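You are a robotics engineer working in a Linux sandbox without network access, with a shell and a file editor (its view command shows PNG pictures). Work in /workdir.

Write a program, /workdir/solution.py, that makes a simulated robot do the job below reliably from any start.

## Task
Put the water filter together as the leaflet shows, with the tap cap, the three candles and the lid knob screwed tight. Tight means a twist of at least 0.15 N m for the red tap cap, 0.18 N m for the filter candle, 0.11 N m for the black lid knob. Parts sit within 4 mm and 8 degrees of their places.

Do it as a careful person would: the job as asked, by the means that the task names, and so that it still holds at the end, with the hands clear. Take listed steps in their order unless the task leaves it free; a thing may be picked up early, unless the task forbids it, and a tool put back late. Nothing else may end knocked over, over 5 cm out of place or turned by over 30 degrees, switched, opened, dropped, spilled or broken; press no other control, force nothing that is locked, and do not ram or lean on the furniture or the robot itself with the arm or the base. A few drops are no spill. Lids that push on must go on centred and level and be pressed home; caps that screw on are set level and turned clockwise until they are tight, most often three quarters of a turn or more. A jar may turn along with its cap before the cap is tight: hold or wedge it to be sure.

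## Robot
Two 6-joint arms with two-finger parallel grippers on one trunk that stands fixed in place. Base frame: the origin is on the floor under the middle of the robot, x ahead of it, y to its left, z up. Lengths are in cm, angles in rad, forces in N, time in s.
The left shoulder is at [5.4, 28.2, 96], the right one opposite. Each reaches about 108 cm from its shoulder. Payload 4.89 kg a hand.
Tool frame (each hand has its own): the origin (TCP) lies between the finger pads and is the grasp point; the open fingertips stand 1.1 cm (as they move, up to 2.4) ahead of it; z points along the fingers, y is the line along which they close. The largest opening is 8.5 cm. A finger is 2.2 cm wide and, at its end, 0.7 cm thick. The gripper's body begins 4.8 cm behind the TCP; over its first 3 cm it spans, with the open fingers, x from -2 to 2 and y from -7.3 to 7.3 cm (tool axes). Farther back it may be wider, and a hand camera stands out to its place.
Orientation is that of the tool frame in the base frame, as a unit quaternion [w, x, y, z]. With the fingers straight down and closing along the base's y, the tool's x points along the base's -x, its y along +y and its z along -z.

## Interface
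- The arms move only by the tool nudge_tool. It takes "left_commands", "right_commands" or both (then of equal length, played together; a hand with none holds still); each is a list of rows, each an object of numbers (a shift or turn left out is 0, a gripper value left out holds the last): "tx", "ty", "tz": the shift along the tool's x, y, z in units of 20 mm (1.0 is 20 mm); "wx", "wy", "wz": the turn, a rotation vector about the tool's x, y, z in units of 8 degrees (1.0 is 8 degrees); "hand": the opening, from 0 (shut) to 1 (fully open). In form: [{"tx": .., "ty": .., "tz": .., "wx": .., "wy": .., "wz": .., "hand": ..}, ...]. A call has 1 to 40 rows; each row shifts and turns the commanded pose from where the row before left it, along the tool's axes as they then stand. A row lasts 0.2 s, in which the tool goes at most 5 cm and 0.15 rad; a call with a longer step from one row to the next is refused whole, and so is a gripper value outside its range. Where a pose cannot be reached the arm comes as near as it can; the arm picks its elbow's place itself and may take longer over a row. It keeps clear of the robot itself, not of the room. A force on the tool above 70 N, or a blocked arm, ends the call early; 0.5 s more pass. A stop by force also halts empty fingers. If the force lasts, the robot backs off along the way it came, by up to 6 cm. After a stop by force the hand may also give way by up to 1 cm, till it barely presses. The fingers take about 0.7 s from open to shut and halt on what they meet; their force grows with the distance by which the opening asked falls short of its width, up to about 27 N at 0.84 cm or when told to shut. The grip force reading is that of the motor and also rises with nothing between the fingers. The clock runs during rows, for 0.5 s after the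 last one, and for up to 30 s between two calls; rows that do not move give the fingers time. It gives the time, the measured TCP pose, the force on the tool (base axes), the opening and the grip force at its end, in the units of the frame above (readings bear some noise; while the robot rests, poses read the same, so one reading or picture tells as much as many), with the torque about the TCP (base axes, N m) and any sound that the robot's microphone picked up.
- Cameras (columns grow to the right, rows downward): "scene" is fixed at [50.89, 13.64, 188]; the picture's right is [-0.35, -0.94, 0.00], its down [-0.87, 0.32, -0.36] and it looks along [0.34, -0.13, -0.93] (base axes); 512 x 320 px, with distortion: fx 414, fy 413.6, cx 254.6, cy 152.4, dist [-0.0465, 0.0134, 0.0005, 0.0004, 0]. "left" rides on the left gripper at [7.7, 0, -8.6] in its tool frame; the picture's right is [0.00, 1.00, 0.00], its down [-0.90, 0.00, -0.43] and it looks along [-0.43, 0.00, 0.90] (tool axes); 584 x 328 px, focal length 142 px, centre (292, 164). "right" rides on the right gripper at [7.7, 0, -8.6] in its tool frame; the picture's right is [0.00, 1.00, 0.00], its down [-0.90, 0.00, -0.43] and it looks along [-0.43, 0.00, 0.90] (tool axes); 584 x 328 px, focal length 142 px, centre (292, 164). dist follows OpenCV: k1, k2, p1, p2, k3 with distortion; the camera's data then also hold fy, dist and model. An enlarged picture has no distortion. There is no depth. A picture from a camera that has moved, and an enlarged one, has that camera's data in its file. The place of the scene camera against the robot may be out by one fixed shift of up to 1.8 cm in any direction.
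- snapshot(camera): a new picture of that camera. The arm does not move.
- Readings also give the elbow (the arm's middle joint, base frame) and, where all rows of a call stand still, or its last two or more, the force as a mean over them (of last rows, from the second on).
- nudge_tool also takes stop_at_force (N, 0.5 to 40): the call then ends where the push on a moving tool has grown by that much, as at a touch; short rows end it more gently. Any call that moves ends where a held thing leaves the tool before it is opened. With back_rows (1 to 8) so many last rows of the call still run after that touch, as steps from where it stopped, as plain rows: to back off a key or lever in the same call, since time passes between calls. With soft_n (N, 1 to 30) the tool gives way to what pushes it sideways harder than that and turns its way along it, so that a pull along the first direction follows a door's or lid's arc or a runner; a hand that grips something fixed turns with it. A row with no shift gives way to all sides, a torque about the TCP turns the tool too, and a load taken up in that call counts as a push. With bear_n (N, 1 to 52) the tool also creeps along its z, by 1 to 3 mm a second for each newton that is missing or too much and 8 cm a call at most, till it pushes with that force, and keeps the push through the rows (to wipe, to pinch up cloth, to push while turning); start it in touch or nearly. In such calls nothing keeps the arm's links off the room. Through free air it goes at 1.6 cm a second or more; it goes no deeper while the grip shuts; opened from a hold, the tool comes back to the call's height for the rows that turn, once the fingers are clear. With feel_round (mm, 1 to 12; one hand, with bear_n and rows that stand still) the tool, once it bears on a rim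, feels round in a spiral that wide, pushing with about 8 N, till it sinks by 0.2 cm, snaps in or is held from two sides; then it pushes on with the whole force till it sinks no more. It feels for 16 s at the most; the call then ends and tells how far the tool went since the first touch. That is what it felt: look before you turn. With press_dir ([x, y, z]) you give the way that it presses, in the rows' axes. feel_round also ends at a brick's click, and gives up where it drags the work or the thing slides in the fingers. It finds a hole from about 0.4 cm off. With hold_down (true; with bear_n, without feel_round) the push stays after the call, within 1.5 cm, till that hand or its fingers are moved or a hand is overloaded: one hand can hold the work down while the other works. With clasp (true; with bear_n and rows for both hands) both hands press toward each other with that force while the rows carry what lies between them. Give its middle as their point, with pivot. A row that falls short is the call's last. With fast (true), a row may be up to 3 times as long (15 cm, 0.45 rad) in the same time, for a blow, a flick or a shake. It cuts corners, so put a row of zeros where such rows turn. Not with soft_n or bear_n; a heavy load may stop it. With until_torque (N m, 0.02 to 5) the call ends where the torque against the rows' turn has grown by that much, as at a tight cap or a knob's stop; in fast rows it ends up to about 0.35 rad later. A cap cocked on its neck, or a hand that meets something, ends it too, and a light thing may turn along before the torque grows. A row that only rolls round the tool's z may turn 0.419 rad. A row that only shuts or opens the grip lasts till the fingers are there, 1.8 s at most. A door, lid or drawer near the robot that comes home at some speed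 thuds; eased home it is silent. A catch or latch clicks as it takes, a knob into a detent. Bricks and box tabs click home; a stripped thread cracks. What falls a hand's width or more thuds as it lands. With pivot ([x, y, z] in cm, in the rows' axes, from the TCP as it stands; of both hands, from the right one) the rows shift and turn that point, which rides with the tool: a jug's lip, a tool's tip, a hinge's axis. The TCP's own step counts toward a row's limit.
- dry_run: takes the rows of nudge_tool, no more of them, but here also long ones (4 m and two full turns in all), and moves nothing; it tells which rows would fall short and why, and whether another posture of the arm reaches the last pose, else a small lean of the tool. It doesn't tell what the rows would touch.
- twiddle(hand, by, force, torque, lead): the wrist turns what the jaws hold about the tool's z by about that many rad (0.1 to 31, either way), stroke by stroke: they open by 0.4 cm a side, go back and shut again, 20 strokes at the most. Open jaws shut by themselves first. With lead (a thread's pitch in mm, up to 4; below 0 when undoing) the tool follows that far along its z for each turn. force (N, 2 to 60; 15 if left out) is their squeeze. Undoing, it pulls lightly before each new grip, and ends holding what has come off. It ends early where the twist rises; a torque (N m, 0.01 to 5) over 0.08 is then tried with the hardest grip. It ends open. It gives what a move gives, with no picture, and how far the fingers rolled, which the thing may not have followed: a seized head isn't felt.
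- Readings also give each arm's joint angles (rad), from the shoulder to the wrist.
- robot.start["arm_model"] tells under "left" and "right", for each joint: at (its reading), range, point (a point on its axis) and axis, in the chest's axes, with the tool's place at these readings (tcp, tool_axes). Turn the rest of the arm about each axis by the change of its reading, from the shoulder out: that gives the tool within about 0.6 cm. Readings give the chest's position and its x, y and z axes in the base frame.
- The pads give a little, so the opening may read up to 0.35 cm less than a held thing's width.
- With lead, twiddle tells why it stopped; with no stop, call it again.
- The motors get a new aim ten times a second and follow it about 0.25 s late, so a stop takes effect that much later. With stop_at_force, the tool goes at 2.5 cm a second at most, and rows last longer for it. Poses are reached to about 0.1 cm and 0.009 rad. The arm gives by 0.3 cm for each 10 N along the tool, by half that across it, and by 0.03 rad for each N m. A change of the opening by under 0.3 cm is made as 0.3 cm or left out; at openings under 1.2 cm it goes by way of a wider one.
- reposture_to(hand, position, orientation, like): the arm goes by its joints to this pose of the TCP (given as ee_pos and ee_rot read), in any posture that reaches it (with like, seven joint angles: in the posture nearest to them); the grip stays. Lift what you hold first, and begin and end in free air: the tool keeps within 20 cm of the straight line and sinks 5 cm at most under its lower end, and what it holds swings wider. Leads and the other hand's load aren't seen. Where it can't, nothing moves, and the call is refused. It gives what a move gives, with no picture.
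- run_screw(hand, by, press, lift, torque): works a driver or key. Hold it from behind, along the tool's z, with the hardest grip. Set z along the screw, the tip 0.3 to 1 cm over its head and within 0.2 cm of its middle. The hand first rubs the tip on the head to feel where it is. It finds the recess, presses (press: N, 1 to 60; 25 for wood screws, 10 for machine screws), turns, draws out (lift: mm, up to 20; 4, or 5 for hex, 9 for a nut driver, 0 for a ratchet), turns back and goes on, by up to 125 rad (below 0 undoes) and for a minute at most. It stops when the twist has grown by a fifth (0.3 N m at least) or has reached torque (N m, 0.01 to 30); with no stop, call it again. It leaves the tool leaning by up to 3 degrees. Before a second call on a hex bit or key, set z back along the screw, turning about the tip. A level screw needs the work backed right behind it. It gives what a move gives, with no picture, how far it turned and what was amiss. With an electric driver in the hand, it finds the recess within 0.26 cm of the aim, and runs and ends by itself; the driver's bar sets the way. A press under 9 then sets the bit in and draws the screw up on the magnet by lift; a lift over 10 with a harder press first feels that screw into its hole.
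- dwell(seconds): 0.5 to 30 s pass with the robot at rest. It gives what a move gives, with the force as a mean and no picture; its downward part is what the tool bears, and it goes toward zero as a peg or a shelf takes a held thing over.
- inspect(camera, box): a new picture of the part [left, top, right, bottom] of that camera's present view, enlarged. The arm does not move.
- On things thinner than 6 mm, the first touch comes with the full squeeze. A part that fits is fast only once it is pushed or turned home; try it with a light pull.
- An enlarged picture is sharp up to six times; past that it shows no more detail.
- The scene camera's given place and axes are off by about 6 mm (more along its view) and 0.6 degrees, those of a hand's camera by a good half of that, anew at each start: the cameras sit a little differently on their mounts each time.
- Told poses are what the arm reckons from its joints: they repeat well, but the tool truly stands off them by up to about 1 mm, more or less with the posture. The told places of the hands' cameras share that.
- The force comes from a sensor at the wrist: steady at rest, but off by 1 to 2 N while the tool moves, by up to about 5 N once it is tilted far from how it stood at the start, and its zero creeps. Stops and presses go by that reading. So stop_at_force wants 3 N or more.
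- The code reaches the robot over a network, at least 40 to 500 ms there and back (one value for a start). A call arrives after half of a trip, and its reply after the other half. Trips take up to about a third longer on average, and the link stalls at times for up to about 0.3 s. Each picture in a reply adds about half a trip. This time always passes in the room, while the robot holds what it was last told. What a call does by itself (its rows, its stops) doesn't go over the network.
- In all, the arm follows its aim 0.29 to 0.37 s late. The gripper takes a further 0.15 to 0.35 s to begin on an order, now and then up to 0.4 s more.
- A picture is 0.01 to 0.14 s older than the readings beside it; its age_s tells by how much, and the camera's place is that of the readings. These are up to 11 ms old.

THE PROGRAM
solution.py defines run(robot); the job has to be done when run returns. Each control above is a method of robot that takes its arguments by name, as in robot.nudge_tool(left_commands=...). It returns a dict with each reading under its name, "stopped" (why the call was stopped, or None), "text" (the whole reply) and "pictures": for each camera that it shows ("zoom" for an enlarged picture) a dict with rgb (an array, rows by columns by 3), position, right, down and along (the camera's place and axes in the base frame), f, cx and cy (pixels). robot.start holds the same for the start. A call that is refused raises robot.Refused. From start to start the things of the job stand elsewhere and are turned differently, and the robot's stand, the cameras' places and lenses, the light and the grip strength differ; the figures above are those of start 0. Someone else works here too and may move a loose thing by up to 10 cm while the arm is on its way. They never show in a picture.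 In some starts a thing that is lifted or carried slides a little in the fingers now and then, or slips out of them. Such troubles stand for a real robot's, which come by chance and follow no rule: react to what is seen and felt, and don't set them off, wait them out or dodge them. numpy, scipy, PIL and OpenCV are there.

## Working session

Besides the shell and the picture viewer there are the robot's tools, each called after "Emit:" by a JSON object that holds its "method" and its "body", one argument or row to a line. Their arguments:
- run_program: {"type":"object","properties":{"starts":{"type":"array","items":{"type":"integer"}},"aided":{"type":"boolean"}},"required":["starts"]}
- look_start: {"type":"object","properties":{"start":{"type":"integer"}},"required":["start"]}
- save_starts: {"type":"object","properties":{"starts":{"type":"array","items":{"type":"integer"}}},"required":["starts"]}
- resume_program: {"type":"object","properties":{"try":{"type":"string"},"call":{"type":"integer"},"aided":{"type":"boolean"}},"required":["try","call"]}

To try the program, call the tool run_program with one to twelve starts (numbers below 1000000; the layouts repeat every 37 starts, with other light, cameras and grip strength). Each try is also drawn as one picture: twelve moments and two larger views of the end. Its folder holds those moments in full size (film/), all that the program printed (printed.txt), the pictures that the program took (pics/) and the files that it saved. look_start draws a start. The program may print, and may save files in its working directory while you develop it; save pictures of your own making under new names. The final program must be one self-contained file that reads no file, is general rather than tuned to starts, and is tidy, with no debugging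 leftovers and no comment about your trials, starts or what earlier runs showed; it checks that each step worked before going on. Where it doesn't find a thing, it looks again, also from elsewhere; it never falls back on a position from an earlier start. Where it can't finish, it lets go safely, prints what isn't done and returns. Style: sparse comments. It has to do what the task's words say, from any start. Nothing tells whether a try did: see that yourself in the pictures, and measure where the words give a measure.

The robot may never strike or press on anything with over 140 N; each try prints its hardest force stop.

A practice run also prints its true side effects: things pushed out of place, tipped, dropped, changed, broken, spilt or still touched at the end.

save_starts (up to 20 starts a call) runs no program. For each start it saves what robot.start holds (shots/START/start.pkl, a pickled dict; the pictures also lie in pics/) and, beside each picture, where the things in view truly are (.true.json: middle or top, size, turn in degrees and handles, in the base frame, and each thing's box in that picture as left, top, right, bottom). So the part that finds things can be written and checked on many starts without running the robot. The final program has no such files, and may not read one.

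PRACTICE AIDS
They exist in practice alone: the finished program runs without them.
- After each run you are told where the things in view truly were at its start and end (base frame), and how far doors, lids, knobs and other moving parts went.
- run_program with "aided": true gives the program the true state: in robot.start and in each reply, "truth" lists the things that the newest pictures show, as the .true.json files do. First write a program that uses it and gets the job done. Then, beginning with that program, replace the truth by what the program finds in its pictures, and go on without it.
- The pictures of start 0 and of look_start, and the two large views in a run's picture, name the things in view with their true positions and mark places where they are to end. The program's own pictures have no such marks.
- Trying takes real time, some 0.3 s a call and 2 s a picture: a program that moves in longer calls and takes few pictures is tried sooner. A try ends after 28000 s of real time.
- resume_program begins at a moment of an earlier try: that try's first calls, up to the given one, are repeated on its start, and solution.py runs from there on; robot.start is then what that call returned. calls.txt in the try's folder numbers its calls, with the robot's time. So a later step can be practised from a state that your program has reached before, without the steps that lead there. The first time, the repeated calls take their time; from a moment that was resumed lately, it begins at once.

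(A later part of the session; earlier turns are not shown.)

Emit:
{"method": "run_program", "body": {
  "starts": [11,37,40,4,8,12]
}}

```text
start 11: the program ran to its end; ended at 1352 s after 664 calls; force stops 0; side effects: none; picture: runs/041_start11/film.png
truly, at the start (base frame, cm): steel lower tank middle [85.0, -2.4, 80.2], turned -87.0 degrees; orange valve pin middle [71.8, -7.0, 75.7], turned -82.0 degrees; mineral cartridge middle [66.3, -23.5, 77.4], turned -73.0 degrees; candle plate middle [95.6, 17.6, 75.6], turned -88.0 degrees; black washer middle [101.2, 35.5, 75.5], turned -72.0 degrees; black washer middle [95.0, 33.5, 75.5], turned -72.0 degrees; black washer middle [88.8, 31.5, 75.5], turned -72.0 degrees; yellow sealing ring middle [71.9, 40.5, 74.4], turned -114.0 degrees; clear upper tank middle [76.2, -47.8, 79.0], turned -105.0 degrees; blue sieve middle [93.4, -23.7, 74.9], turned -95.0 degrees; steel lid middle [73.6, 16.6, 76.1], turned -89.0 degrees; red tap cap middle [63.5, -10.9, 75.5], turned -86.0 degrees; filter candle middle [74.7, -16.2, 77.6], turned -109.0 degrees; filter candle middle [75.3, -22.8, 77.6], turned -101.0 degrees; filter candle middle [75.7, -29.8, 77.6], turned -100.0 degrees; black lid knob middle [94.9, -39.8, 75.2], turned -110.0 degrees
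truly, at the end (base frame, cm): steel lower tank middle [84.7, -2.6, 80.2], turned -90.0 degrees; orange valve pin middle [75.2, -2.6, 80.3], turned -88.0 degrees; mineral cartridge middle [87.2, -2.6, 80.8], turned -62.0 degrees; candle plate middle [87.0, -2.6, 87.3], turned -92.0 degrees; black washer middle [85.1, 0.9, 87.2], turned -149.0 degrees; black washer middle [84.9, -6.0, 87.2], turned 178.0 degrees; black washer middle [91.0, -2.7, 87.2], turned -100.0 degrees; yellow sealing ring middle [86.9, -2.6, 87.4], turned 144.0 degrees; clear upper tank middle [86.9, -2.6, 92.9], turned -122.0 degrees; blue sieve middle [86.8, -2.5, 97.4], turned -75.0 degrees; steel lid middle [86.8, -2.6, 99.7], turned -108.0 degrees; red tap cap middle [75.3, -2.6, 81.0], turned -109.0 degrees; filter candle middle [91.0, -2.7, 91.1], turned -28.0 degrees; filter candle middle [84.9, -6.0, 91.1], turned -53.0 degrees; filter candle middle [85.1, 0.9, 91.1], turned -50.0 degrees; black lid knob middle [86.8, -2.6, 101.7], turned -45.0 degrees
The filter is put together.
real 2289 cpu 45

start 37: the program ran to its end; ended at 1551 s after 689 calls; force stops 0; side effects: none; picture: runs/041_start37/film.png
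truly, at the start (base frame, cm): steel lower tank middle [85.5, -2.3, 80.2], turned -93.0 degrees; orange valve pin middle [68.8, -12.5, 75.7], turned -77.0 degrees; mineral cartridge middle [70.5, -31.2, 77.4], turned -113.0 degrees; candle plate middle [93.1, 17.5, 75.6], turned -85.0 degrees; black washer middle [105.7, 37.7, 75.5], turned -69.0 degrees; black washer middle [99.6, 35.4, 75.5], turned -69.0 degrees; black washer middle [93.5, 33.1, 75.5], turned -69.0 degrees; yellow sealing ring middle [73.3, 41.2, 74.4], turned -98.0 degrees; clear upper tank middle [75.5, -43.8, 79.0], turned -91.0 degrees; blue sieve middle [95.6, -20.2, 74.9], turned -90.0 degrees; steel lid middle [70.0, 17.1, 76.1], turned -87.0 degrees; red tap cap middle [66.9, -21.1, 75.5], turned -102.0 degrees; filter candle middle [73.8, -15.4, 77.6], turned -83.0 degrees; filter candle middle [82.9, -22.4, 77.6], turned -122.0 degrees; filter candle middle [75.5, -23.9, 77.6], turned -96.0 degrees; black lid knob middle [80.1, -32.7, 75.2], turned -90.0 degrees
truly, at the end (base frame, cm): steel lower tank middle [85.4, -2.2, 80.2], turned -96.0 degrees; orange valve pin middle [76.0, -1.2, 80.3], turned -62.0 degrees; mineral cartridge middle [88.0, -2.5, 80.8], turned -76.0 degrees; candle plate middle [87.7, -2.5, 87.3], turned -99.0 degrees; black washer middle [85.1, -5.6, 87.2], turned 176.0 degrees; black washer middle [91.7, -3.2, 87.2], turned -102.0 degrees; yellow sealing ring middle [87.6, -2.5, 87.4], turned 150.0 degrees; clear upper tank middle [87.7, -2.6, 92.9], turned -122.0 degrees; blue sieve middle [87.8, -2.6, 97.4], turned -85.0 degrees; steel lid middle [87.9, -2.7, 99.7], turned -101.0 degrees; red tap cap middle [76.0, -1.2, 81.0], turned -108.0 degrees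; filter candle middle [91.7, -3.2, 91.1], turned -45.0 degrees; filter candle middle [86.3, 1.2, 91.1], turned -77.0 degrees; filter candle middle [85.2, -5.6, 91.1], turned -42.0 degrees; black lid knob middle [87.9, -2.7, 101.7], turned -24.0 degrees
The filter is put together.
real 2424 cpu 45

start 40: the program ran to its end; ended at 1622 s after 708 calls; force stops 0; side effects: none; picture: runs/041_start40/film.png
truly, at the start (base frame, cm): steel lower tank middle [82.1, -3.0, 80.2], turned -94.0 degrees; orange valve pin middle [72.3, -14.7, 75.7], turned -70.0 degrees; mineral cartridge middle [71.7, -26.9, 77.4], turned -105.0 degrees; candle plate middle [89.9, 18.6, 75.6], turned -85.0 degrees; black washer middle [109.5, 34.5, 75.5], turned -82.0 degrees; black washer middle [103.1, 33.6, 75.5], turned -82.0 degrees; black washer middle [96.7, 32.6, 75.5], turned -82.0 degrees; yellow sealing ring middle [74.6, 39.7, 74.4], turned -81.0 degrees; clear upper tank middle [83.0, -48.2, 79.0], turned -78.0 degrees; blue sieve middle [91.9, -21.6, 74.9], turned -92.0 degrees; steel lid middle [69.6, 17.9, 76.1], turned -90.0 degrees; red tap cap middle [62.7, -10.3, 75.5], turned -95.0 degrees; filter candle middle [80.0, -16.4, 77.6], turned -74.0 degrees; filter candle middle [80.2, -24.1, 77.6], turned -76.0 degrees; filter candle middle [83.7, -33.5, 77.6], turned -107.0 degrees; black lid knob middle [94.2, -35.2, 75.2], turned -79.0 degrees
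truly, at the end (base frame, cm): steel lower tank middle [81.5, -2.9, 80.2], turned -101.0 degrees; orange valve pin middle [72.2, -1.2, 80.3], turned -58.0 degrees; mineral cartridge middle [84.0, -3.4, 80.8], turned -94.0 degrees; candle plate middle [83.8, -3.4, 87.3], turned -105.0 degrees; black washer middle [80.9, -6.2, 87.2], turned 151.0 degrees; black washer middle [82.8, 0.5, 87.2], turned -166.0 degrees; black washer middle [87.7, -4.5, 87.2], turned -107.0 degrees; yellow sealing ring middle [83.7, -3.4, 87.4], turned 138.0 degrees; clear upper tank middle [83.8, -3.5, 92.9], turned -67.0 degrees; blue sieve middle [83.9, -3.5, 97.4], turned -90.0 degrees; steel lid middle [84.0, -3.6, 99.7], turned -107.0 degrees; red tap cap middle [72.2, -1.1, 81.0], turned -111.0 degrees; filter candle middle [87.7, -4.5, 91.1], turned -60.0 degrees; filter candle middle [81.0, -6.2, 91.1], turned -33.0 degrees; filter candle middle [82.8, 0.5, 91.1], turned -18.0 degrees; black lid knob middle [84.0, -3.6, 101.7], turned -12.0 degrees
   [535 nudge_tool] stopped in row 9 (left hand): the held thing left the tool; the commanded pose is now the measured one
Setback: stopped in row 9 (left hand): the held thing left the tool; the commanded pose is now the measured one.
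The filter is put together.
real 2466 cpu 48

start 4: the program ran to its end; ended at 1881 s after 874 calls; force stops 0; side effects: none; picture: runs/041_start4/film.png
truly, at the start (base frame, cm): steel lower tank middle [83.3, -3.4, 80.2], turned -94.0 degrees; orange valve pin middle [67.2, -1.9, 75.7], turned -61.0 degrees; mineral cartridge middle [74.0, -26.0, 77.4], turned -97.0 degrees; candle plate middle [93.4, 17.9, 75.6], turned -109.0 degrees; black washer middle [96.7, 39.3, 75.5], turned -66.0 degrees; black washer middle [90.8, 36.6, 75.5], turned -66.0 degrees; black washer middle [84.8, 33.9, 75.5], turned -66.0 degrees; yellow sealing ring middle [70.3, 36.8, 74.4], turned -89.0 degrees; clear upper tank middle [75.9, -42.0, 79.0], turned -85.0 degrees; blue sieve middle [95.1, -23.0, 74.9], turned -86.0 degrees; steel lid middle [69.7, 15.8, 76.1], turned -92.0 degrees; red tap cap middle [64.4, -17.7, 75.5], turned -115.0 degrees; filter candle middle [82.8, -17.3, 77.6], turned -80.0 degrees; filter candle middle [75.3, -16.8, 77.6], turned -86.0 degrees; filter candle middle [81.0, -24.9, 77.6], turned -118.0 degrees; black lid knob middle [95.4, -40.0, 75.2], turned -123.0 degrees
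truly, at the end (base frame, cm): steel lower tank middle [83.0, -3.3, 80.2], turned -94.0 degrees; orange valve pin middle [73.6, -2.7, 80.3], turned -62.0 degrees; mineral cartridge middle [85.6, -3.4, 80.8], turned -82.0 degrees; candle plate middle [85.7, -3.5, 87.3], turned -110.0 degrees; yellow sealing ring middle [85.6, -3.5, 87.4], turned 153.0 degrees; clear upper tank middle [85.7, -3.6, 92.9], turned -83.0 degrees; blue sieve middle [85.8, -3.6, 97.4], turned -74.0 degrees; steel lid middle [85.9, -3.7, 99.7], turned -111.0 degrees; red tap cap middle [73.6, -2.6, 81.0], turned -113.0 degrees; filter candle middle [82.6, -6.1, 91.1], turned -94.0 degrees; filter candle middle [89.4, -4.9, 91.1], turned -57.0 degrees; filter candle middle [84.9, 0.4, 91.1], turned -44.0 degrees; black lid knob middle [85.9, -3.7, 101.7], turned -47.0 degrees
   [261 nudge_tool] heard: thud | stopped in row 16 (left hand): the held thing left the tool; the commanded pose is now the measured one
Setback: stopped in row 16 (left hand): the held thing left the tool; the commanded pose is now the measured one.
Setback: the candle does not sit in its place.
Setback: the stud is not where it was.
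The filter is put together.
real 3077 cpu 75

start 8: the program ran to its end; ended at 1392 s after 796 calls; force stops 0; side effects: none; picture: runs/041_start8/film.png
truly, at the start (base frame, cm): steel lower tank middle [86.2, -3.3, 80.2], turned -88.0 degrees; orange valve pin middle [71.0, 0.1, 75.7], turned -70.0 degrees; mineral cartridge middle [68.1, -24.0, 77.4], turned -89.0 degrees; candle plate middle [100.0, 17.1, 75.6], turned -64.0 degrees; black washer middle [99.9, 33.8, 75.5], turned -90.0 degrees; black washer middle [93.4, 33.7, 75.5], turned -90.0 degrees; black washer middle [86.9, 33.7, 75.5], turned -90.0 degrees; yellow sealing ring middle [73.8, 38.3, 74.4], turned -94.0 degrees; clear upper tank middle [77.2, -42.4, 79.0], turned -84.0 degrees; blue sieve middle [93.6, -22.2, 74.9], turned -96.0 degrees; steel lid middle [78.2, 15.6, 76.1], turned -100.0 degrees; red tap cap middle [69.8, -16.2, 75.5], turned -118.0 degrees; filter candle middle [68.3, -4.7, 77.6], turned -102.0 degrees; filter candle middle [80.3, -17.7, 77.6], turned -85.0 degrees; filter candle middle [72.3, -30.3, 77.6], turned -94.0 degrees; black lid knob middle [90.7, -36.2, 75.2], turned -123.0 degrees
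truly, at the end (base frame, cm): steel lower tank middle [86.1, -3.3, 80.2], turned -89.0 degrees; orange valve pin middle [76.7, -3.5, 80.3], turned -86.0 degrees; mineral cartridge middle [88.7, -3.2, 80.8], turned -77.0 degrees; candle plate middle [88.6, -3.3, 87.3], turned -92.0 degrees; black washer middle [86.7, 0.2, 87.2], turned -149.0 degrees; black washer middle [86.4, -6.8, 87.2], turned -177.0 degrees; black washer middle [92.6, -3.5, 87.2], turned -101.0 degrees; yellow sealing ring middle [73.8, 38.3, 74.4], turned -94.0 degrees; clear upper tank middle [77.2, -42.4, 79.0], turned -84.0 degrees; blue sieve middle [93.6, -22.2, 74.9], turned -96.0 degrees; steel lid middle [78.2, 15.6, 76.1], turned -100.0 degrees; red tap cap middle [76.7, -3.5, 81.0], turned -75.0 degrees; filter candle middle [92.6, -3.5, 91.1], turned -72.0 degrees; filter candle middle [80.3, -17.7, 77.6], turned -85.0 degrees; filter candle middle [86.5, -6.7, 91.1], turned -5.0 degrees; black lid knob middle [90.7, -36.2, 75.2], turned -123.0 degrees
Setback: the candle does not get tight.
Setback: the stud is not where it was.
Setback: the stud is not where it was.
Setback: the stud is not where it was.
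Setback: the stud is not where it was.
Stopped: the stud is not where it was. Not done: candle, candle, ring, upper tank, sieve, lid, knob.
real 2188 cpu 105

start 12: the program ran to its end; ended at 1680 s after 790 calls; force stops 0; side effects: none; picture: runs/041_start12/film.png
truly, at the start (base frame, cm): steel lower tank middle [83.2, -3.1, 80.2], turned -96.0 degrees; orange valve pin middle [66.3, 1.3, 75.7], turned -83.0 degrees; mineral cartridge middle [71.1, -27.5, 77.4], turned -106.0 degrees; candle plate middle [93.4, 19.0, 75.6], turned -82.0 degrees; black washer middle [100.0, 34.3, 75.5], turned -105.0 degrees; black washer middle [93.7, 36.0, 75.5], turned -105.0 degrees; black washer middle [87.4, 37.7, 75.5], turned -105.0 degrees; yellow sealing ring middle [73.6, 39.7, 74.4], turned -92.0 degrees; clear upper tank middle [69.8, -42.3, 79.0], turned -104.0 degrees; blue sieve middle [95.8, -23.6, 74.9], turned -98.0 degrees; steel lid middle [70.6, 15.8, 76.1], turned -90.0 degrees; red tap cap middle [68.7, -16.4, 75.5], turned -96.0 degrees; filter candle middle [77.3, -16.7, 77.6], turned -100.0 degrees; filter candle middle [78.0, -23.3, 77.6], turned -86.0 degrees; filter candle middle [82.5, -31.1, 77.6], turned -83.0 degrees; black lid knob middle [83.2, -40.7, 75.2], turned -104.0 degrees
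truly, at the end (base frame, cm): steel lower tank middle [83.1, -3.1, 80.2], turned -97.0 degrees; orange valve pin middle [73.7, -1.9, 80.3], turned -87.0 degrees; mineral cartridge middle [85.7, -3.4, 80.8], turned -50.0 degrees; candle plate middle [85.7, -3.4, 87.3], turned -104.0 degrees; black washer middle [82.9, -6.3, 87.2], turned 163.0 degrees; black washer middle [84.5, 0.5, 87.2], turned -164.0 degrees; yellow sealing ring middle [85.7, -3.4, 87.4], turned 147.0 degrees; clear upper tank middle [85.6, -3.4, 92.9], turned -105.0 degrees; blue sieve middle [85.5, -3.5, 97.4], turned -85.0 degrees; steel lid middle [85.6, -3.5, 99.7], turned -109.0 degrees; red tap cap middle [73.7, -1.9, 81.0], turned 177.0 degrees; filter candle middle [89.6, -4.3, 91.1], turned -102.0 degrees; filter candle middle [84.5, 0.5, 91.1], turned -38.0 degrees; filter candle middle [82.9, -6.3, 91.1], turned -16.0 degrees; black lid knob middle [85.6, -3.5, 101.7], turned -25.0 degrees
The filter is put together.
real 2734 cpu 48
```

```bash
cd /workdir; for s in 11 37 40 4 8 12; do echo "--- $s"; grep -h -E "twist" runs/041_start$s/log.txt | cut -c1-150; done
```

```text
--- 11
128 twist [0.33 0.4  0.31 0.22]
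133 twist cap 0.28 [0.03 0.03 0.05 0.03]
333 twist [0.35 0.3  0.27 0.24]
338 twist candle 0.24 [0.05 0.05 0.05 0.05]
410 twist [0.4  0.17 0.26 0.33]
415 twist candle 0.30 [-0.01 -0.01 -0.01 -0.01]
492 twist [0.43 0.36 0.3  0.28]
497 twist candle 0.31 [0.04 0.04 0.03 0.04]
655 twist [0.46 0.46 0.47 0.39]
660 twist knob 0.33 [0.11 0.1  0.11 0.12]
--- 37
128 twist [ 0.11  0.09 -0.   -0.05]
133 twist cap 0.11 [-0.07 -0.08 -0.07 -0.08]
140 twist [ 0.   -0.05 -0.11 -0.12]
145 twist cap 0.00 [-0.07 -0.08 -0.07 -0.08]
152 twist [0.27 0.19 0.12 0.08]
157 twist cap 0.23 [-0.07 -0.07 -0.07 -0.07]
357 twist [0.35 0.28 0.23 0.18]
362 twist candle 0.29 [-0.03 -0.03 -0.03 -0.04]
435 twist [0.42 0.34 0.28 0.27]
440 twist candle 0.33 [-0. -0. -0. -0.]
517 twist [0.31 0.28 0.21 0.2 ]
522 twist candle 0.25 [-0.01 -0.01 -0.01 -0.01]
680 twist [0.33 0.27 0.27 0.29]
685 twist knob 0.29 [-0.01 -0.   -0.   -0.  ]
--- 40
126 twist [0.41 0.35 0.3  0.27]
131 twist cap 0.23 [0.12 0.1  0.1  0.11]
330 twist [0.35 0.23 0.18 0.18]
335 twist candle 0.22 [0.02 0.01 0.01 0.01]
342 twist [0.44 0.38 0.34 0.31]
347 twist candle 0.32 [0.04 0.04 0.05 0.05]
419 twist [0.43 0.36 0.29 0.25]
424 twist candle 0.31 [0.02 0.02 0.02 0.02]
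501 twist [0.33 0.23 0.2  0.18]
506 twist candle 0.23 [0.01 0.01 0.01 0.01]
513 twist [0.28 0.24 0.22 0.19]
518 twist candle 0.24 [-0.   -0.   -0.01 -0.  ]
699 twist [0.32 0.34 0.25 0.27]
704 twist knob 0.30 [-0.01 -0.   -0.   -0.  ]
--- 4
127 twist [0.24 0.12 0.12 0.14]
132 twist cap 0.16 [-0.02 -0.01 -0.02  0.  ]
139 twist [0.26 0.15 0.19 0.12]
144 twist cap 0.20 [-0.03 -0.02 -0.03 -0.02]
367 twist [0.34 0.12 0.06 0.12]
372 twist candle 0.23 [-0.06 -0.06 -0.07 -0.06]
379 twist [0.18 0.12 0.11 0.06]
384 twist candle 0.18 [-0.07 -0.06 -0.07 -0.07]
391 twist [0.23 0.22 0.17 0.1 ]
396 twist candle 0.23 [-0.04 -0.05 -0.06 -0.05]
405 twist [0.21 0.17 0.14 0.09]
410 twist candle 0.23 [-0.07 -0.09 -0.08 -0.07]
417 twist [0.25 0.16 0.08 0.04]
422 twist candle 0.21 [-0.08 -0.09 -0.07 -0.07]
429 twist [0.28 0.22 0.19 0.17]
434 twist candle 0.27 [-0.06 -0.05 -0.06 -0.06]
495 twist [0.29 0.24 0.21 0.18]
500 twist candle 0.28 [-0.05 -0.04 -0.04 -0.04]
577 twist [0.26 0.24 0.15 0.11]
582 twist candle 0.22 [-0.03 -0.03 -0.03 -0.03]
589 twist [0.32 0.21 0.19 0.13]
594 twist candle 0.25 [-0.04 -0.04 -0.04 -0.04]
670 twist [0.33 0.19 0.2  0.1 ]
675 twist candle 0.19 [0.01 0.02 0.01 0.02]
682 twist [0.36 0.13 0.26 0.23]
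687 twist candle 0.23 [0.01 0.01 0.02 0.01]
694 twist [0.35 0.3  0.14 0.22]
699 twist candle 0.24 [0.   0.01 0.01 0.  ]
865 twist [0.19 0.17 0.19 0.16]
870 twist knob 0.22 [-0.04 -0.04 -0.03 -0.04]
--- 8
128 twist [0.3  0.24 0.2  0.19]
133 twist cap 0.26 [-0.03 -0.02 -0.04 -0.03]
334 twist [0.33 0.28 0.27 0.29]
339 twist candle 0.19 [0.09 0.11 0.11 0.09]
346 twist [0.28 0.25 0.2  0.22]
351 twist candle 0.21 [0.02 0.03 0.02 0.04]
358 twist [0.33 0.29 0.27 0.22]
363 twist candle 0.22 [0.06 0.04 0.07 0.06]
372 twist [0.3  0.26 0.22 0.22]
377 twist candle 0.19 [0.06 0.06 0.06 0.07]
384 twist [0.39 0.34 0.27 0.25]
389 twist candle 0.22 [0.1  0.08 0.09 0.07]
396 twist [0.44 0.41 0.29 0.27]
401 twist candle 0.28 [0.07 0.06 0.07 0.07]
485 twist [0.24 0.18 0.14 0.14]
490 twist candle 0.17 [0.01 0.   0.   0.01]
497 twist [0.27 0.19 0.14 0.17]
502 twist candle 0.18 [0.01 0.01 0.01 0.02]
509 twist [0.21 0.17 0.16 0.14]
514 twist candle 0.18 [-0.01  0.    0.    0.  ]
523 twist [0.21 0.17 0.14 0.14]
528 twist candle 0.17 [-0. -0. -0. -0.]
535 twist [0.21 0.18 0.15 0.13]
540 twist candle 0.19 [-0.01 -0.02 -0.02 -0.02]
547 twist [0.25 0.21 0.16 0.18]
552 twist candle 0.19 [ 0.01  0.01 -0.    0.01]
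561 twist [0.2  0.16 0.15 0.13]
566 twist candle 0.18 [-0.01 -0.02 -0.01 -0.02]
573 twist [0.25 0.2  0.19 0.19]
578 twist candle 0.20 [-0.    0.01  0.01 -0.  ]
585 twist [0.25 0.22 0.21 0.14]
590 twist candle 0.20 [0.01 0.01 0.01 0.01]
599 twist [0.29 0.24 0.17 0.17]
604 twist candle 0.20 [0.01 0.02 0.02 0.02]
611 twist [0.25 0.23 0.17 0.19]
616 twist candle 0.21 [-0. -0. -0. -0.]
623 twist [0.22 0.16 0.15 0.16]
628 twist candle 0.19 [-0.02 -0.02 -0.01 -0.01]
637 twist [0.27 0.26 0.23 0.22]
642 twist candle 0.22 [0.02 0.03 0.03 0.02]
649 twist [0.24 0.21 0.18 0.17]
654 twist candle 0.19 [-0.    0.01  0.01  0.01]
661 twist [0.27 0.24 0.2  0.22]
666 twist candle 0.22 [0.01 0.01 0.01 0.01]
--- 12
130 twist [0.18 0.15 0.04 0.04]
135 twist cap 0.12 [-0.01 -0.01 -0.02 -0.01]
142 twist [0.34 0.28 0.23 0.23]
147 twist cap 0.22 [0.02 0.05 0.05 0.06]
347 twist [0.18 0.08 0.06 0.07]
352 twist candle 0.14 [-0.04 -0.04 -0.04 -0.02]
359 twist [0.18 0.14 0.12 0.09]
364 twist candle 0.18 [-0.05 -0.03 -0.03 -0.03]
371 twist [0.27 0.21 0.16 0.17]
376 twist candle 0.21 [ 0.01 -0.   -0.01 -0.01]
385 twist [0.22 0.15 0.13 0.1 ]
390 twist candle 0.17 [-0.01 -0.02 -0.02 -0.03]
397 twist [0.26 0.18 0.19 0.16]
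402 twist candle 0.24 [-0.03 -0.03 -0.05 -0.03]
486 twist [0.2  0.17 0.11 0.15]
491 twist candle 0.16 [-0.   -0.01 -0.01 -0.  ]
498 twist [0.2  0.18 0.12 0.07]
503 twist candle 0.15 [-0.01 -0.01 -0.01 -0.01]
510 twist [0.23 0.17 0.13 0.18]
515 twist candle 0.20 [-0.02 -0.02 -0.02 -0.02]
524 twist [0.25 0.2  0.21 0.16]
529 twist candle 0.23 [-0.02 -0.03 -0.03 -0.03]
536 twist [0.28 0.2  0.17 0.15]
541 twist candle 0.24 [-0.04 -0.03 -0.04 -0.04]
618 twist [0.36 0.32 0.26 0.18]
623 twist candle 0.28 [ 0.01 -0.   -0.   -0.  ]
781 twist [0.21 0.19 0.17 0.16]
786 twist knob 0.15 [0.02 0.03 0.02 0.03]
```

```bash
cd /workdir && grep -n -E "step|stroke|Setback|twist" runs/041_start8/log.txt | sed -n '20,140p' | cut -c1-130
```

```text
90:123 stroke 17 0.85 [ 0.  -0.5  2.1] True -0.05 270.00
91:128 twist [0.3  0.24 0.2  0.19]
92:133 twist cap 0.26 [-0.03 -0.02 -0.04 -0.03]
95:== step 2 cartridge call 136 t 286
111:== step 3 plate call 166 t 335
130:== step 4 washer call 194 t 375
148:== step 5 washer call 217 t 407
164:== step 6 washer call 239 t 437
178:== step 7 candle call 260 t 468
191:281 stroke 0 89.48 [-0.8  0.7  6.2] False 0.05 504.00
193:285 stroke 1 89.61 [0.3 2.1 3.7] False 0.02 513.20
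195:289 stroke 2 89.70 [-2.   0.1  3.8] False 0.03 521.80
196:291 stroke 3 89.59 [-1.   1.3  4.8] False 0.02 529.40
197:293 stroke 4 89.59 [-1.1  0.   5.3] False 0.04 537.00
199:297 stroke 5 89.39 [-0.1  0.9  5.6] False 0.03 546.00
200:299 stroke 6 89.37 [-0.6  1.8  4.6] False 0.05 554.20
201:301 stroke 7 89.83 [-2.3 -0.2  4.1] False 0.03 562.20
203:305 stroke 8 89.69 [ 0.1 -1.7  4.3] False 0.02 571.00
204:307 stroke 9 89.45 [ 0.1 -0.8  4.9] False 0.00 578.90
205:309 stroke 10 89.58 [ 1.5 -0.7  5.3] False 0.02 586.90
207:313 stroke 11 89.37 [ 0.1 -1.5  4. ] False 0.03 596.10
208:315 stroke 12 89.36 [ 1.4 -0.8  4.1] False 0.06 603.90
209:317 stroke 13 89.47 [ 0.9 -1.2  3.8] False 0.02 611.80
211:321 stroke 14 89.73 [ 2.5 -2.3  5.1] False 0.06 621.10
212:323 stroke 15 90.04 [-0.5 -2.2  3.4] False 0.01 630.40
213:325 stroke 16 16.88 [ 1.1  0.3 -0.2] True 0.00 636.90
215:329 stroke 17 3.49 [ 2.1 -0.6 -0.1] True 0.00 642.70
216:334 twist [0.33 0.28 0.27 0.29]
217:339 twist candle 0.19 [0.09 0.11 0.11 0.09]
218:341 stroke 18 0.71 [ 1.6 -1.1  0.3] True 0.07 658.50
219:346 twist [0.28 0.25 0.2  0.22]
220:351 twist candle 0.21 [0.02 0.03 0.02 0.04]
221:353 stroke 19 0.96 [1.7 1.2 0.4] True -0.13 673.40
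222:358 twist [0.33 0.29 0.27 0.22]
223:363 twist candle 0.22 [0.06 0.04 0.07 0.06]
225:367 stroke 20 2.99 [ 2.6 -0.3  0.9] True -0.02 689.80
226:372 twist [0.3  0.26 0.22 0.22]
227:377 twist candle 0.19 [0.06 0.06 0.06 0.07]
228:379 stroke 21 0.71 [ 2.6  0.2 -0.4] True -0.04 705.10
229:384 twist [0.39 0.34 0.27 0.25]
230:389 twist candle 0.22 [0.1  0.08 0.09 0.07]
231:391 stroke 22 1.68 [ 3.1  0.4 -0.3] True -0.19 720.20
232:396 twist [0.44 0.41 0.29 0.27]
233:401 twist candle 0.28 [0.07 0.06 0.07 0.07]
236:== step 8 candle call 404 t 735
255:432 stroke 0 89.56 [-2.  -2.8  6. ] False 0.03 776.50
257:436 stroke 1 89.56 [0.4 1.8 5.8] False 0.01 785.90
259:440 stroke 2 89.67 [0.5 1.9 4.7] False 0.00 794.90
260:442 stroke 3 89.67 [1.7 1.1 5.1] False 0.02 802.90
261:444 stroke 4 89.56 [-0.2  2.   2.9] False 0.02 810.80
263:448 stroke 5 89.81 [-3.6  0.6  4.8] False 0.04 819.60
264:450 stroke 6 89.42 [-6.7  1.7  4.4] False 0.03 827.70
265:452 stroke 7 89.42 [-4.   1.3  4.1] False 0.01 835.80
267:456 stroke 8 89.82 [-2.9 -2.2  3.3] False 0.02 845.00
268:458 stroke 9 89.67 [-3.8 -0.9  5.1] False 0.03 852.90
269:460 stroke 10 89.67 [-3.6 -1.4  2.1] False 0.04 860.60
271:464 stroke 11 89.78 [-4.5  1.4  3.4] False 0.03 869.90
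272:466 stroke 12 89.67 [-5.   1.5  2.3] False 0.02 878.40
273:468 stroke 13 89.45 [-3.9  1.1  4.1] False 0.04 886.50
275:472 stroke 14 89.81 [-7.1 -1.7  4.8] False 0.04 895.80
276:474 stroke 15 89.67 [-2.9 -1.5  4.7] False 0.13 905.10
277:476 stroke 16 3.89 [ 0.9 -0.2  0.7] True -0.10 911.30
279:480 stroke 17 0.71 [ 0.1 -0.5  1.8] True -0.14 916.00
280:485 twist [0.24 0.18 0.14 0.14]
281:490 twist candle 0.17 [0.01 0.   0.   0.01]
282:492 stroke 18 0.46 [ 1.  -0.5 -0.7] True -0.05 931.00
283:497 twist [0.27 0.19 0.14 0.17]
284:502 twist candle 0.18 [0.01 0.01 0.01 0.02]
285:504 stroke 19 1.23 [-0.1  0.1 -0.1] True -0.12 946.00
286:509 twist [0.21 0.17 0.16 0.14]
287:514 twist candle 0.18 [-0.01  0.    0.    0.  ]
289:518 stroke 20 0.30 [ 0.7  0.4 -0.3] True -0.08 962.10
290:523 twist [0.21 0.17 0.14 0.14]
291:528 twist candle 0.17 [-0. -0. -0. -0.]
292:530 stroke 21 0.56 [-0.3  0.5 -0.1] True -0.11 977.00
293:535 twist [0.21 0.18 0.15 0.13]
294:540 twist candle 0.19 [-0.01 -0.02 -0.02 -0.02]
295:542 stroke 22 1.23 [ 0.7 -0.4  0.4] True -0.07 991.90
296:547 twist [0.25 0.21 0.16 0.18]
297:552 twist candle 0.19 [ 0.01  0.01 -0.    0.01]
299:556 stroke 23 -0.05 [-0.2 -0.4 -0.1] True -0.09 1007.90
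300:561 twist [0.2  0.16 0.15 0.13]
301:566 twist candle 0.18 [-0.01 -0.02 -0.01 -0.02]
302:568 stroke 24 -0.06 [0.8 0.3 0.7] True -0.10 1023.00
303:573 twist [0.25 0.2  0.19 0.19]
304:578 twist candle 0.20 [-0.    0.01  0.01 -0.  ]
305:580 stroke 25 0.30 [ 0.3 -0.1  1.3] True -0.09 1037.90
306:585 twist [0.25 0.22 0.21 0.14]
307:590 twist candle 0.20 [0.01 0.01 0.01 0.01]
309:594 stroke 26 0.20 [ 0.3 -0.1 -0.2] True -0.10 1053.80
310:599 twist [0.29 0.24 0.17 0.17]
311:604 twist candle 0.20 [0.01 0.02 0.02 0.02]
312:606 stroke 27 0.46 [-0.1  0.1 -0.4] True -0.08 1068.90
313:611 twist [0.25 0.23 0.17 0.19]
314:616 twist candle 0.21 [-0. -0. -0. -0.]
315:618 stroke 28 0.20 [-0.4  0.9  1.6] True -0.11 1084.00
316:623 twist [0.22 0.16 0.15 0.16]
317:628 twist candle 0.19 [-0.02 -0.02 -0.01 -0.01]
319:632 stroke 29 0.20 [ 0.1 -0.1 -0.3] True -0.03 1100.10
320:637 twist [0.27 0.26 0.23 0.22]
321:642 twist candle 0.22 [0.02 0.03 0.03 0.02]
322:644 stroke 30 0.46 [ 0.2  0.1 -0.2] True -0.10 1115.20
323:649 twist [0.24 0.21 0.18 0.17]
324:654 twist candle 0.19 [-0.    0.01  0.01  0.01]
325:656 stroke 31 0.71 [-0.4 -0.3  0.8] True -0.09 1130.60
326:661 twist [0.27 0.24 0.2  0.22]
327:666 twist candle 0.22 [0.01 0.01 0.01 0.01]
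329:>> Setback: the candle does not get tight.
352:>> Setback: the stud is not where it was.
373:>> Setback: the stud is not where it was.
394:>> Setback: the stud is not where it was.
415:>> Setback: the stud is not where it was.
```

```bash
cd /workdir && sed -n '327,375p' runs/041_start8/log.txt | cut -c1-260; echo; grep -n -E "step|Setback" runs/041_start4/log.txt | cut -c1-130
```

```text
666 twist candle 0.22 [0.01 0.01 0.01 0.01]
668 measure candle [86.7  -6.52 87.46] lean 0.0 0.70 1.00 [-0.09  0.02  0.01]
>> Setback: the candle does not get tight.
672 onseat candle [86.19 -0.23 87.45] lean 0.0 0.15 1.00 [-1.02 -0.9  -0.05]
675 around ring 0.00 0.00
675 around upper tank 0.62 1.00
675 around lid 0.79 0.84
675 around candle 0.77 1.00
675 around knob 0.78 1.00
675 around sieve 0.93 0.65
675 sightings candle [(0.76, array([86.87, -6.37, 90.6 ]), 0), (0.72, array([ 80.08, -17.66,  77.6 ]), 0), (0.63, array([ 80.08, -17.67,  77.6 ]), 0), (np.float64(0.54), array([108.54, -13.75,  75.8 ]), 90), (np.float64(0.42), array([96.07,  1.15, 77.6 ]), 0),
679 examine candle [86.62 -6.6  87.6 ] lean 0.3 0.62 [86.63 -6.58 91.2 ] [0.62 0.07 0.06 0.07 0.08 0.1  0.08 0.08 0.1  0.1  0.05 0.07 0.09 0.1  0.08 0.08 0.06 0.1  0.1  0.22]
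679 examine2 candle [86.62 -6.6  87.6 ] lean 0.3
681 measure plate [88.78 -3.19 85.7 ] lean 0.0 0.82 0.91 [ 0.39 -0.09 -0.  ]
682 measure stud [86.93  0.35 87.  ] lean 0.0 0.88 0.87 [-0.67 -0.24  0.  ]
682 plan candle 1.30 [15. 59. 10.] 0
684 around candle 0.70 1.00
684 around sieve 0.93 1.00
685 measure candle [86.62 -6.63 87.6 ] lean 0.3 0.69 1.00 [-0.   -0.04 -0.  ]
688 measure candle [86.64 -6.64 87.6 ] lean 0.3 0.62 1.00 [ 0.02 -0.   -0.  ]
689 width 3.56 24.0
691 load candle [86.66 -6.6  88.95] lean 1.0 0.69 0.88 [-0.06  0.01  0.18]
694 load candle [86.97  0.45 91.9 ] lean 0.2 0.71 0.89 [-0.09  0.01  0.15]
696 measure stud [86.46  0.19 87.  ] lean 0.0 0.09 0.82 [-0.47 -0.16  0.  ]
697 measure plate [88.26 -2.77 85.7 ] lean 0.0 0.18 0.82 [-0.52  0.42  0.  ]
>> Setback: the stud is not where it was.
704 onseat candle [85.83 -0.57 87.75] lean 0.0 0.15 1.00 [-1.1  -0.92  0.25]
707 around ring 0.00 0.00
707 around upper tank 0.62 1.00
707 around lid 0.79 0.85
707 around candle 0.76 1.00
707 around knob 0.77 1.00
707 around sieve 0.92 0.63
707 sightings candle [(0.77, array([86.75, -6.5 , 90.6 ]), 0), (0.75, array([ 80.09, -17.7 ,  77.6 ]), 0), (0.64, array([ 80.1 , -17.69,  77.6 ]), 0), (np.float64(0.39), array([95.92,  1.07, 77.6 ]), 0), (np.float64(0.32), array([95.28,  9.36, 75.8 ]), 90), (n
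711 examine candle [86.48 -6.7  87.6 ] lean 0.4 0.65 [86.49 -6.68 91.2 ] [0.65 0.07 0.06 0.11 0.08 0.09 0.06 0.04 0.07 0.09 0.06 0.06 0.11 0.11 0.12 0.06 0.04 0.09 0.07 0.24]
711 examine2 candle [86.48 -6.7  87.6 ] lean 0.4
713 measure plate [88.67 -3.3  85.7 ] lean 0.0 0.84 0.92 [-0.11 -0.1  -0.  ]
714 measure stud [86.85  0.26 87.  ] lean 0.0 0.88 0.96 [0.03 0.01 0.  ]
714 plan candle 1.54 [55. 59. 10.] 0
716 measure candle [86.5  -6.72 87.6 ] lean 0.4 0.79 1.00 [ 0.03 -0.02 -0.  ]
719 measure candle [86.48 -6.71 87.6 ] lean 0.4 0.70 1.00 [-0.03  0.01 -0.  ]
720 width 3.60 23.9
722 load candle [86.5  -6.65 89.04] lean 0.9 0.71 0.89 [-0.07 -0.    0.16]
725 load candle [86.87  0.27 91.82] lean 0.3 0.70 0.89 [-0.08 -0.    0.15]
727 measure stud [86.84  0.14 87.  ] lean 0.0 0.00 0.65 [-0.01 -0.12 -0.  ]
728 measure plate [88.21 -2.76 85.7 ] lean 0.0 0.18 0.82 [-0.46  0.53 -0.  ]
>> Setback: the stud is not where it was.
735 onseat candle [85.81 -0.53 87.71] lean 0.0 0.13 1.00 [-1.04 -0.78  0.21]
738 around ring 0.00 0.00

35:== step 0 pin call 32 t 73
50:== step 1 cap call 53 t 107
95:== step 2 cartridge call 147 t 334
113:== step 3 plate call 177 t 390
132:== step 4 washer call 205 t 438
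149:== step 5 washer call 227 t 474
165:== step 6 washer call 249 t 511
174:>> Setback: stopped in row 16 (left hand): the held thing left the tool; the commanded pose is now the measured one.
201:== step 7 candle call 293 t 595
261:>> Setback: the candle does not sit in its place.
289:>> Setback: the stud is not where it was.
302:== step 8 candle call 503 t 1016
349:== step 9 candle call 597 t 1240
397:== step 10 ring call 702 t 1477
411:== step 11 upper tank call 725 t 1523
431:== step 12 sieve call 755 t 1581
445:== step 13 lid call 776 t 1617
458:== step 14 knob call 797 t 1659
```

```bash
cd /workdir && grep -n -E "stroke 1[4-9]|stroke 2" runs/041_start37/log.txt | head -8; grep -n -E "stroke 1[4-9]|stroke 2" runs/041_start12/log.txt | head -5;  grep -n -B3 -A28 Setback runs/041_start40/log.txt | cut -c1-250
```

```text
71:83 stroke 2 89.33 [-3.8 -1.8  4.6] False 0.01 163.90
87:115 stroke 14 89.31 [-4.6 -3.2  4.9] False -0.01 271.40
88:117 stroke 15 89.80 [-3.9 -4.2  4.6] False 0.00 281.30
89:119 stroke 16 16.21 [1.6 1.6 0.2] True -0.19 288.00
91:123 stroke 17 0.43 [0.2 2.  1.1] True -0.15 294.00
94:135 stroke 18 0.75 [-0.3  2.7  1.7] True -0.13 313.00
97:147 stroke 19 -0.18 [2.6 1.3 0.4] True -0.18 332.70
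203:312 stroke 2 89.33 [ 0.4 -0.8  5.9] False -0.04 622.80
69:83 stroke 2 89.57 [ 1.9 -5.6  4.4] False 0.00 161.40
85:115 stroke 14 89.45 [ 1.3 -3.8  6.4] False 0.01 267.70
86:117 stroke 15 89.75 [ 0.4 -4.   5.9] False 0.06 277.70
87:119 stroke 16 89.96 [ 1.1 -3.3  5.1] False 0.09 287.30
89:123 stroke 17 9.71 [0.4 0.7 1.6] True -0.11 295.60
317-532 width 0.80 42.4
318-534 load ring [74.64 39.68 75.43] lean 0.4 0.92 0.65 [0.04 0.   0.04]
319->>    [535 nudge_tool] stopped in row 9 (left hand): the held thing left the tool; the commanded pose is now the measured one
320:>> Setback: stopped in row 9 (left hand): the held thing left the tool; the commanded pose is now the measured one.
321-540 around lid 0.81 1.00
322-540 around upper tank 0.00 0.00
323-540 around sieve 0.64 0.12
324-540 around knob 0.00 0.00
325-540 sightings ring [(0.97, array([78.39, 31.45, 74.44]), 0), (0.97, array([78.39, 31.45, 74.44]), 0), (0.18, array([84.71, -3.71, 87.44]), 0), (0.16, array([69.24, 18.05, 75.74]), 0), (np.float64(0.15), array([66.27, 22.29, 75.74]), 0), (np.float
326-544 examine ring [78.25 31.45 74.  ] lean 0.0 0.97 [78.25 31.45 74.44] [0.97]
327-544 examine2 ring [78.25 31.45 74.  ] lean 0.0
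328-546 measure plate [83.93 -3.46 85.7 ] lean 0.0 0.71 0.78 [ 0.02 -0.02 -0.  ]
329-546 plan ring 6.14 [  12. -102.    0.] -1
330-548 around lid 0.87 0.68
331-549 measure ring [78.23 31.43 74.  ] lean 0.0 0.95 0.82 [-0.02 -0.02  0.  ]
332-553 measure ring [78.19 31.44 74.  ] lean 0.0 0.93 0.73 [-0.04  0.02  0.  ]
333-554 width 0.80 42.8
334-556 load ring [78.2  31.41 75.49] lean 0.3 0.90 0.65 [ 0.02 -0.    0.04]
335-559 load ring [83.95 -3.52 96.16] lean 0.3 0.85 0.65 [ 0.01 -0.    0.01]
336-561 measure plate [83.9  -3.47 85.7 ] lean 0.0 0.74 0.47 [-0.03 -0.01  0.  ]
337-563 over [ 0.05 -0.07  2.07]
338-564 down 4 [0.02 0.04 1.42]
339-567 measure ring [83.83 -3.44 86.9 ] lean 0.7 0.96 0.45 [-0.09 -0.01 -0.1 ]
340-567 seated ring [-0.07  0.03 -0.1 ] 0.74
341-== step 11 upper tank call 567 t 1282
342-570 measure plate [83.86 -3.39 85.7 ] lean 0.0 0.79 0.64 [-0.04  0.07 -0.  ]
343-570 plan upper tank 0.04 [-15.  -3.   0.] -1
344-572 around sieve 0.94 1.00
345-572 around knob 0.66 1.00
346-573 measure upper tank [ 83.1  -48.24  74.  ] lean 0.0 0.56 0.88 [ 0.46 -0.22 -0.  ]
347-576 measure upper tank [ 83.13 -48.23  74.  ] lean 0.0 0.52 0.82 [ 0.03  0.02 -0.  ]
348-577 width 0.35 38.8
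```

```bash
cd /workdir && sed -n '165,200p;252,302p' runs/041_start4/log.txt | cut -c1-230
```

```text
== step 6 washer call 249 t 511
251 measure plate [85.48 -3.37 85.7 ] lean 0.0 0.79 1.00 [0.   0.02 0.  ]
252 measure stud [83.44  0.06 87.  ] lean 0.0 0.65 1.00 [-0.01 -0.01  0.  ]
252 plan washer 1.80 [ 25. -60.   5.] 0
254 measure washer [96.57 39.31 75.3 ] lean 0.0 0.86 1.00 [ 0.01 -0.12 -0.  ]
257 measure washer [96.57 39.29 75.3 ] lean 0.0 0.81 1.00 [-0.   -0.02 -0.  ]
258 width 2.80 9.4
260 load washer [96.62 39.28 76.79] lean 0.3 0.75 0.82 [-0.03 -0.03  0.01]
>>    [261 nudge_tool] heard: thud | stopped in row 16 (left hand): the held thing left the tool; the commanded pose is now the measured one
>> Setback: stopped in row 16 (left hand): the held thing left the tool; the commanded pose is now the measured one.
265 around lid 0.83 1.00
265 around ring 0.96 1.00
265 around candle 0.66 0.52
265 around upper tank 0.00 0.00
265 around candle 0.00 0.07
265 around candle 0.80 0.65
265 around sieve 0.93 0.28
265 around knob 0.00 0.00
265 sightings washer [(0.72, array([92.25, 15.98, 74.25]), 0), (0.69, array([92.21, 16.  , 74.25]), 0), (0.56, array([83.63, -6.89, 87.25]), 0), (0.5, array([89.64, -3.32, 87.25]), 0), (0.46, array([78.03, -2.01, 75.6 ]), 90), (0.
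269 examine washer [92.24 15.88 74.  ] lean 0.0 0.83 [92.24 15.88 74.25] [0.83 0.09 0.12 0.15 0.15 0.16 0.17 0.19 0.15 0.07 0.79]
269 examine2 washer [92.24 15.88 74.  ] lean 0.0
271 measure plate [85.47 -3.37 85.7 ] lean 0.0 0.79 1.00 [-0.  0. -0.]
272 measure stud [83.42  0.07 87.  ] lean 0.0 0.68 1.00 [-0.01  0.    0.  ]
272 plan washer 1.63 [ -8. -60.   0.] 0
274 around lid 0.84 0.10
275 measure washer [92.2  15.88 74.  ] lean 0.0 0.83 1.00 [-0.04  0.   -0.  ]
279 measure washer [92.2  15.86 74.  ] lean 0.0 0.77 1.00 [ 0.   -0.02 -0.  ]
280 width 2.73 7.9
282 load washer [91.97 15.88 75.87] lean 2.8 0.66 0.83 [ 0.26 -0.02 -0.35]
284 load washer [83.28  0.3  91.36] lean 0.1 0.75 0.83 [ 0.24  0.01 -0.33]
286 measure stud [83.37  0.22 87.  ] lean 0.0 0.19 0.56 [-0.06  0.15  0.  ]
287 measure plate [85.47 -3.34 85.7 ] lean 0.0 0.71 0.75 [-0.    0.03  0.  ]
289 over [-0.01  0.02  2.33]
290 down 3 [ 0.03 -0.01  0.7 ]
293 measure washer [83.46  0.04 86.94] lean 0.0 0.79 0.73 [ 0.02 -0.05 -0.06]
293 seated washer [ 0.04 -0.05 -0.06] 0.00
410 twist candle 0.23 [-0.07 -0.09 -0.08 -0.07]
412 stroke 21 0.11 [ 0.7  1.8 -1.5] True -0.22 858.30
417 twist [0.25 0.16 0.08 0.04]
422 twist candle 0.21 [-0.08 -0.09 -0.07 -0.07]
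424 stroke 22 0.34 [ 0.   1.3 -1.5] True -0.14 875.80
429 twist [0.28 0.22 0.19 0.17]
434 twist candle 0.27 [-0.06 -0.05 -0.06 -0.06]
437 measure candle [89.1  -5.02 87.44] lean 0.0 0.85 1.00 [-0.34 -0.49 -0.06]
437 seated candle [-0.45 -1.59 -0.06] 0.00
>> Setback: the candle does not sit in its place.
440 onseat candle [90.57 -4.55 87.2 ] lean 0.0 0.06 0.91 [ 1.02 -1.11 -0.3 ]
443 around lid 0.86 0.59
443 around ring 0.00 0.00
443 around upper tank 0.72 1.00
443 around candle 0.79 1.00
443 around candle 0.76 1.00
443 around sieve 0.93 0.59
443 around knob 0.74 0.87
443 sightings candle [(0.82, array([89.53, -4.75, 90.6 ]), 0), (0.74, array([ 81.03, -24.98,  77.6 ]), 0), (0.73, array([ 82.81, -17.33,  77.6 ]), 0), (0.64, array([ 81.03, -24.98,  77.6 ]), 0), (0.64, array([ 82.81, -17.33,  77.6
447 examine candle [89.11 -5.04 87.49] lean 0.1 0.75 [89.11 -5.04 91.09] [0.75 0.07 0.05 0.08 0.11 0.11 0.07 0.04 0.07 0.09 0.07 0.09 0.1  0.1  0.11 0.07 0.04 0.09 0.06 0.23]
447 examine2 candle [89.11 -5.04 87.49] lean 0.1
449 measure plate [85.5  -3.29 85.7 ] lean 0.0 0.83 0.92 [-0.11  0.17 -0.  ]
450 measure stud [89.55 -3.52 87.  ] lean 0.0 0.21 0.20 [ 0.1  -0.25 -0.  ]
452 filter plate [85.5  -3.29 85.7 ] [(0.77, array([85.48, -3.34, 85.7 ])), (0.22, array([ 90.16, -15.3 ,  85.7 ])), (0.18, array([101.44, -13.52,  85.7 ])), (0.12, array([ 98.73, -12.75,  85.7 ]))]
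453 measure plate [85.51 -3.34 85.7 ] lean 0.0 0.86 0.93 [ 0.04 -0.   -0.  ]
456 measure plate [85.48 -3.31 85.7 ] lean 0.0 0.85 0.90 [-0.03  0.04 -0.  ]
457 measure stud [89.06 -4.98 87.  ] lean 0.0 0.00 0.00 [0. 0. 0.]
457 plan candle 3.34 [16. 66. 15.] 0
459 around candle 0.56 1.00
459 around sieve 0.94 1.00
460 measure candle [89.1  -5.04 87.49] lean 0.1 0.84 1.00 [-0.01  0.   -0.  ]
463 measure candle [89.11 -5.03 87.49] lean 0.1 0.71 1.00 [0.01 0.   0.  ]
464 width 3.52 23.3
466 load candle [89.18 -5.05 88.89] lean 0.4 0.66 0.87 [0.   0.02 0.02]
469 load candle [88.99 -4.95 91.96] lean 0.3 0.77 0.87 [-0.01  0.01  0.  ]
471 measure stud [89.13 -4.8  87.  ] lean 0.0 0.00 0.68 [0.08 0.19 0.  ]
472 measure plate [84.93 -3.85 85.7 ] lean 0.0 0.22 0.87 [-0.55 -0.55 -0.  ]
>> Setback: the stud is not where it was.
479 onseat candle [89.12 -5.11 87.52] lean 0.0 0.81 1.00 [ 0.06 -0.13  0.02]
479 plan candle 1.04 [55. 86. 15.] 0
481 measure candle [89.1  -5.14 87.52] lean 0.0 0.83 1.00 [-0.02 -0.02 -0.  ]
484 measure candle [89.1  -5.17 87.52] lean 0.0 0.77 1.00 [ 0.   -0.03 -0.  ]
485 width 3.55 22.5
486 stroke 0 5.50 [-0.7  0.7 -0.6] True -0.09 992.30
488 measure candle [89.02 -5.37 87.46] lean 0.0 0.83 1.00 [-0.14 -0.16 -0.01]
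490 stroke 1 3.48 [0.2 1.3 0.1] True -0.15 998.30
495 twist [0.29 0.24 0.21 0.18]
500 twist candle 0.28 [-0.05 -0.04 -0.04 -0.04]
503 measure candle [88.94 -5.5  87.46] lean 0.0 0.86 1.00 [-0.12 -0.24 -0.04]
503 seated candle [-0.11 -0.52 -0.04] 0.00
== step 8 candle call 503 t 1016
```

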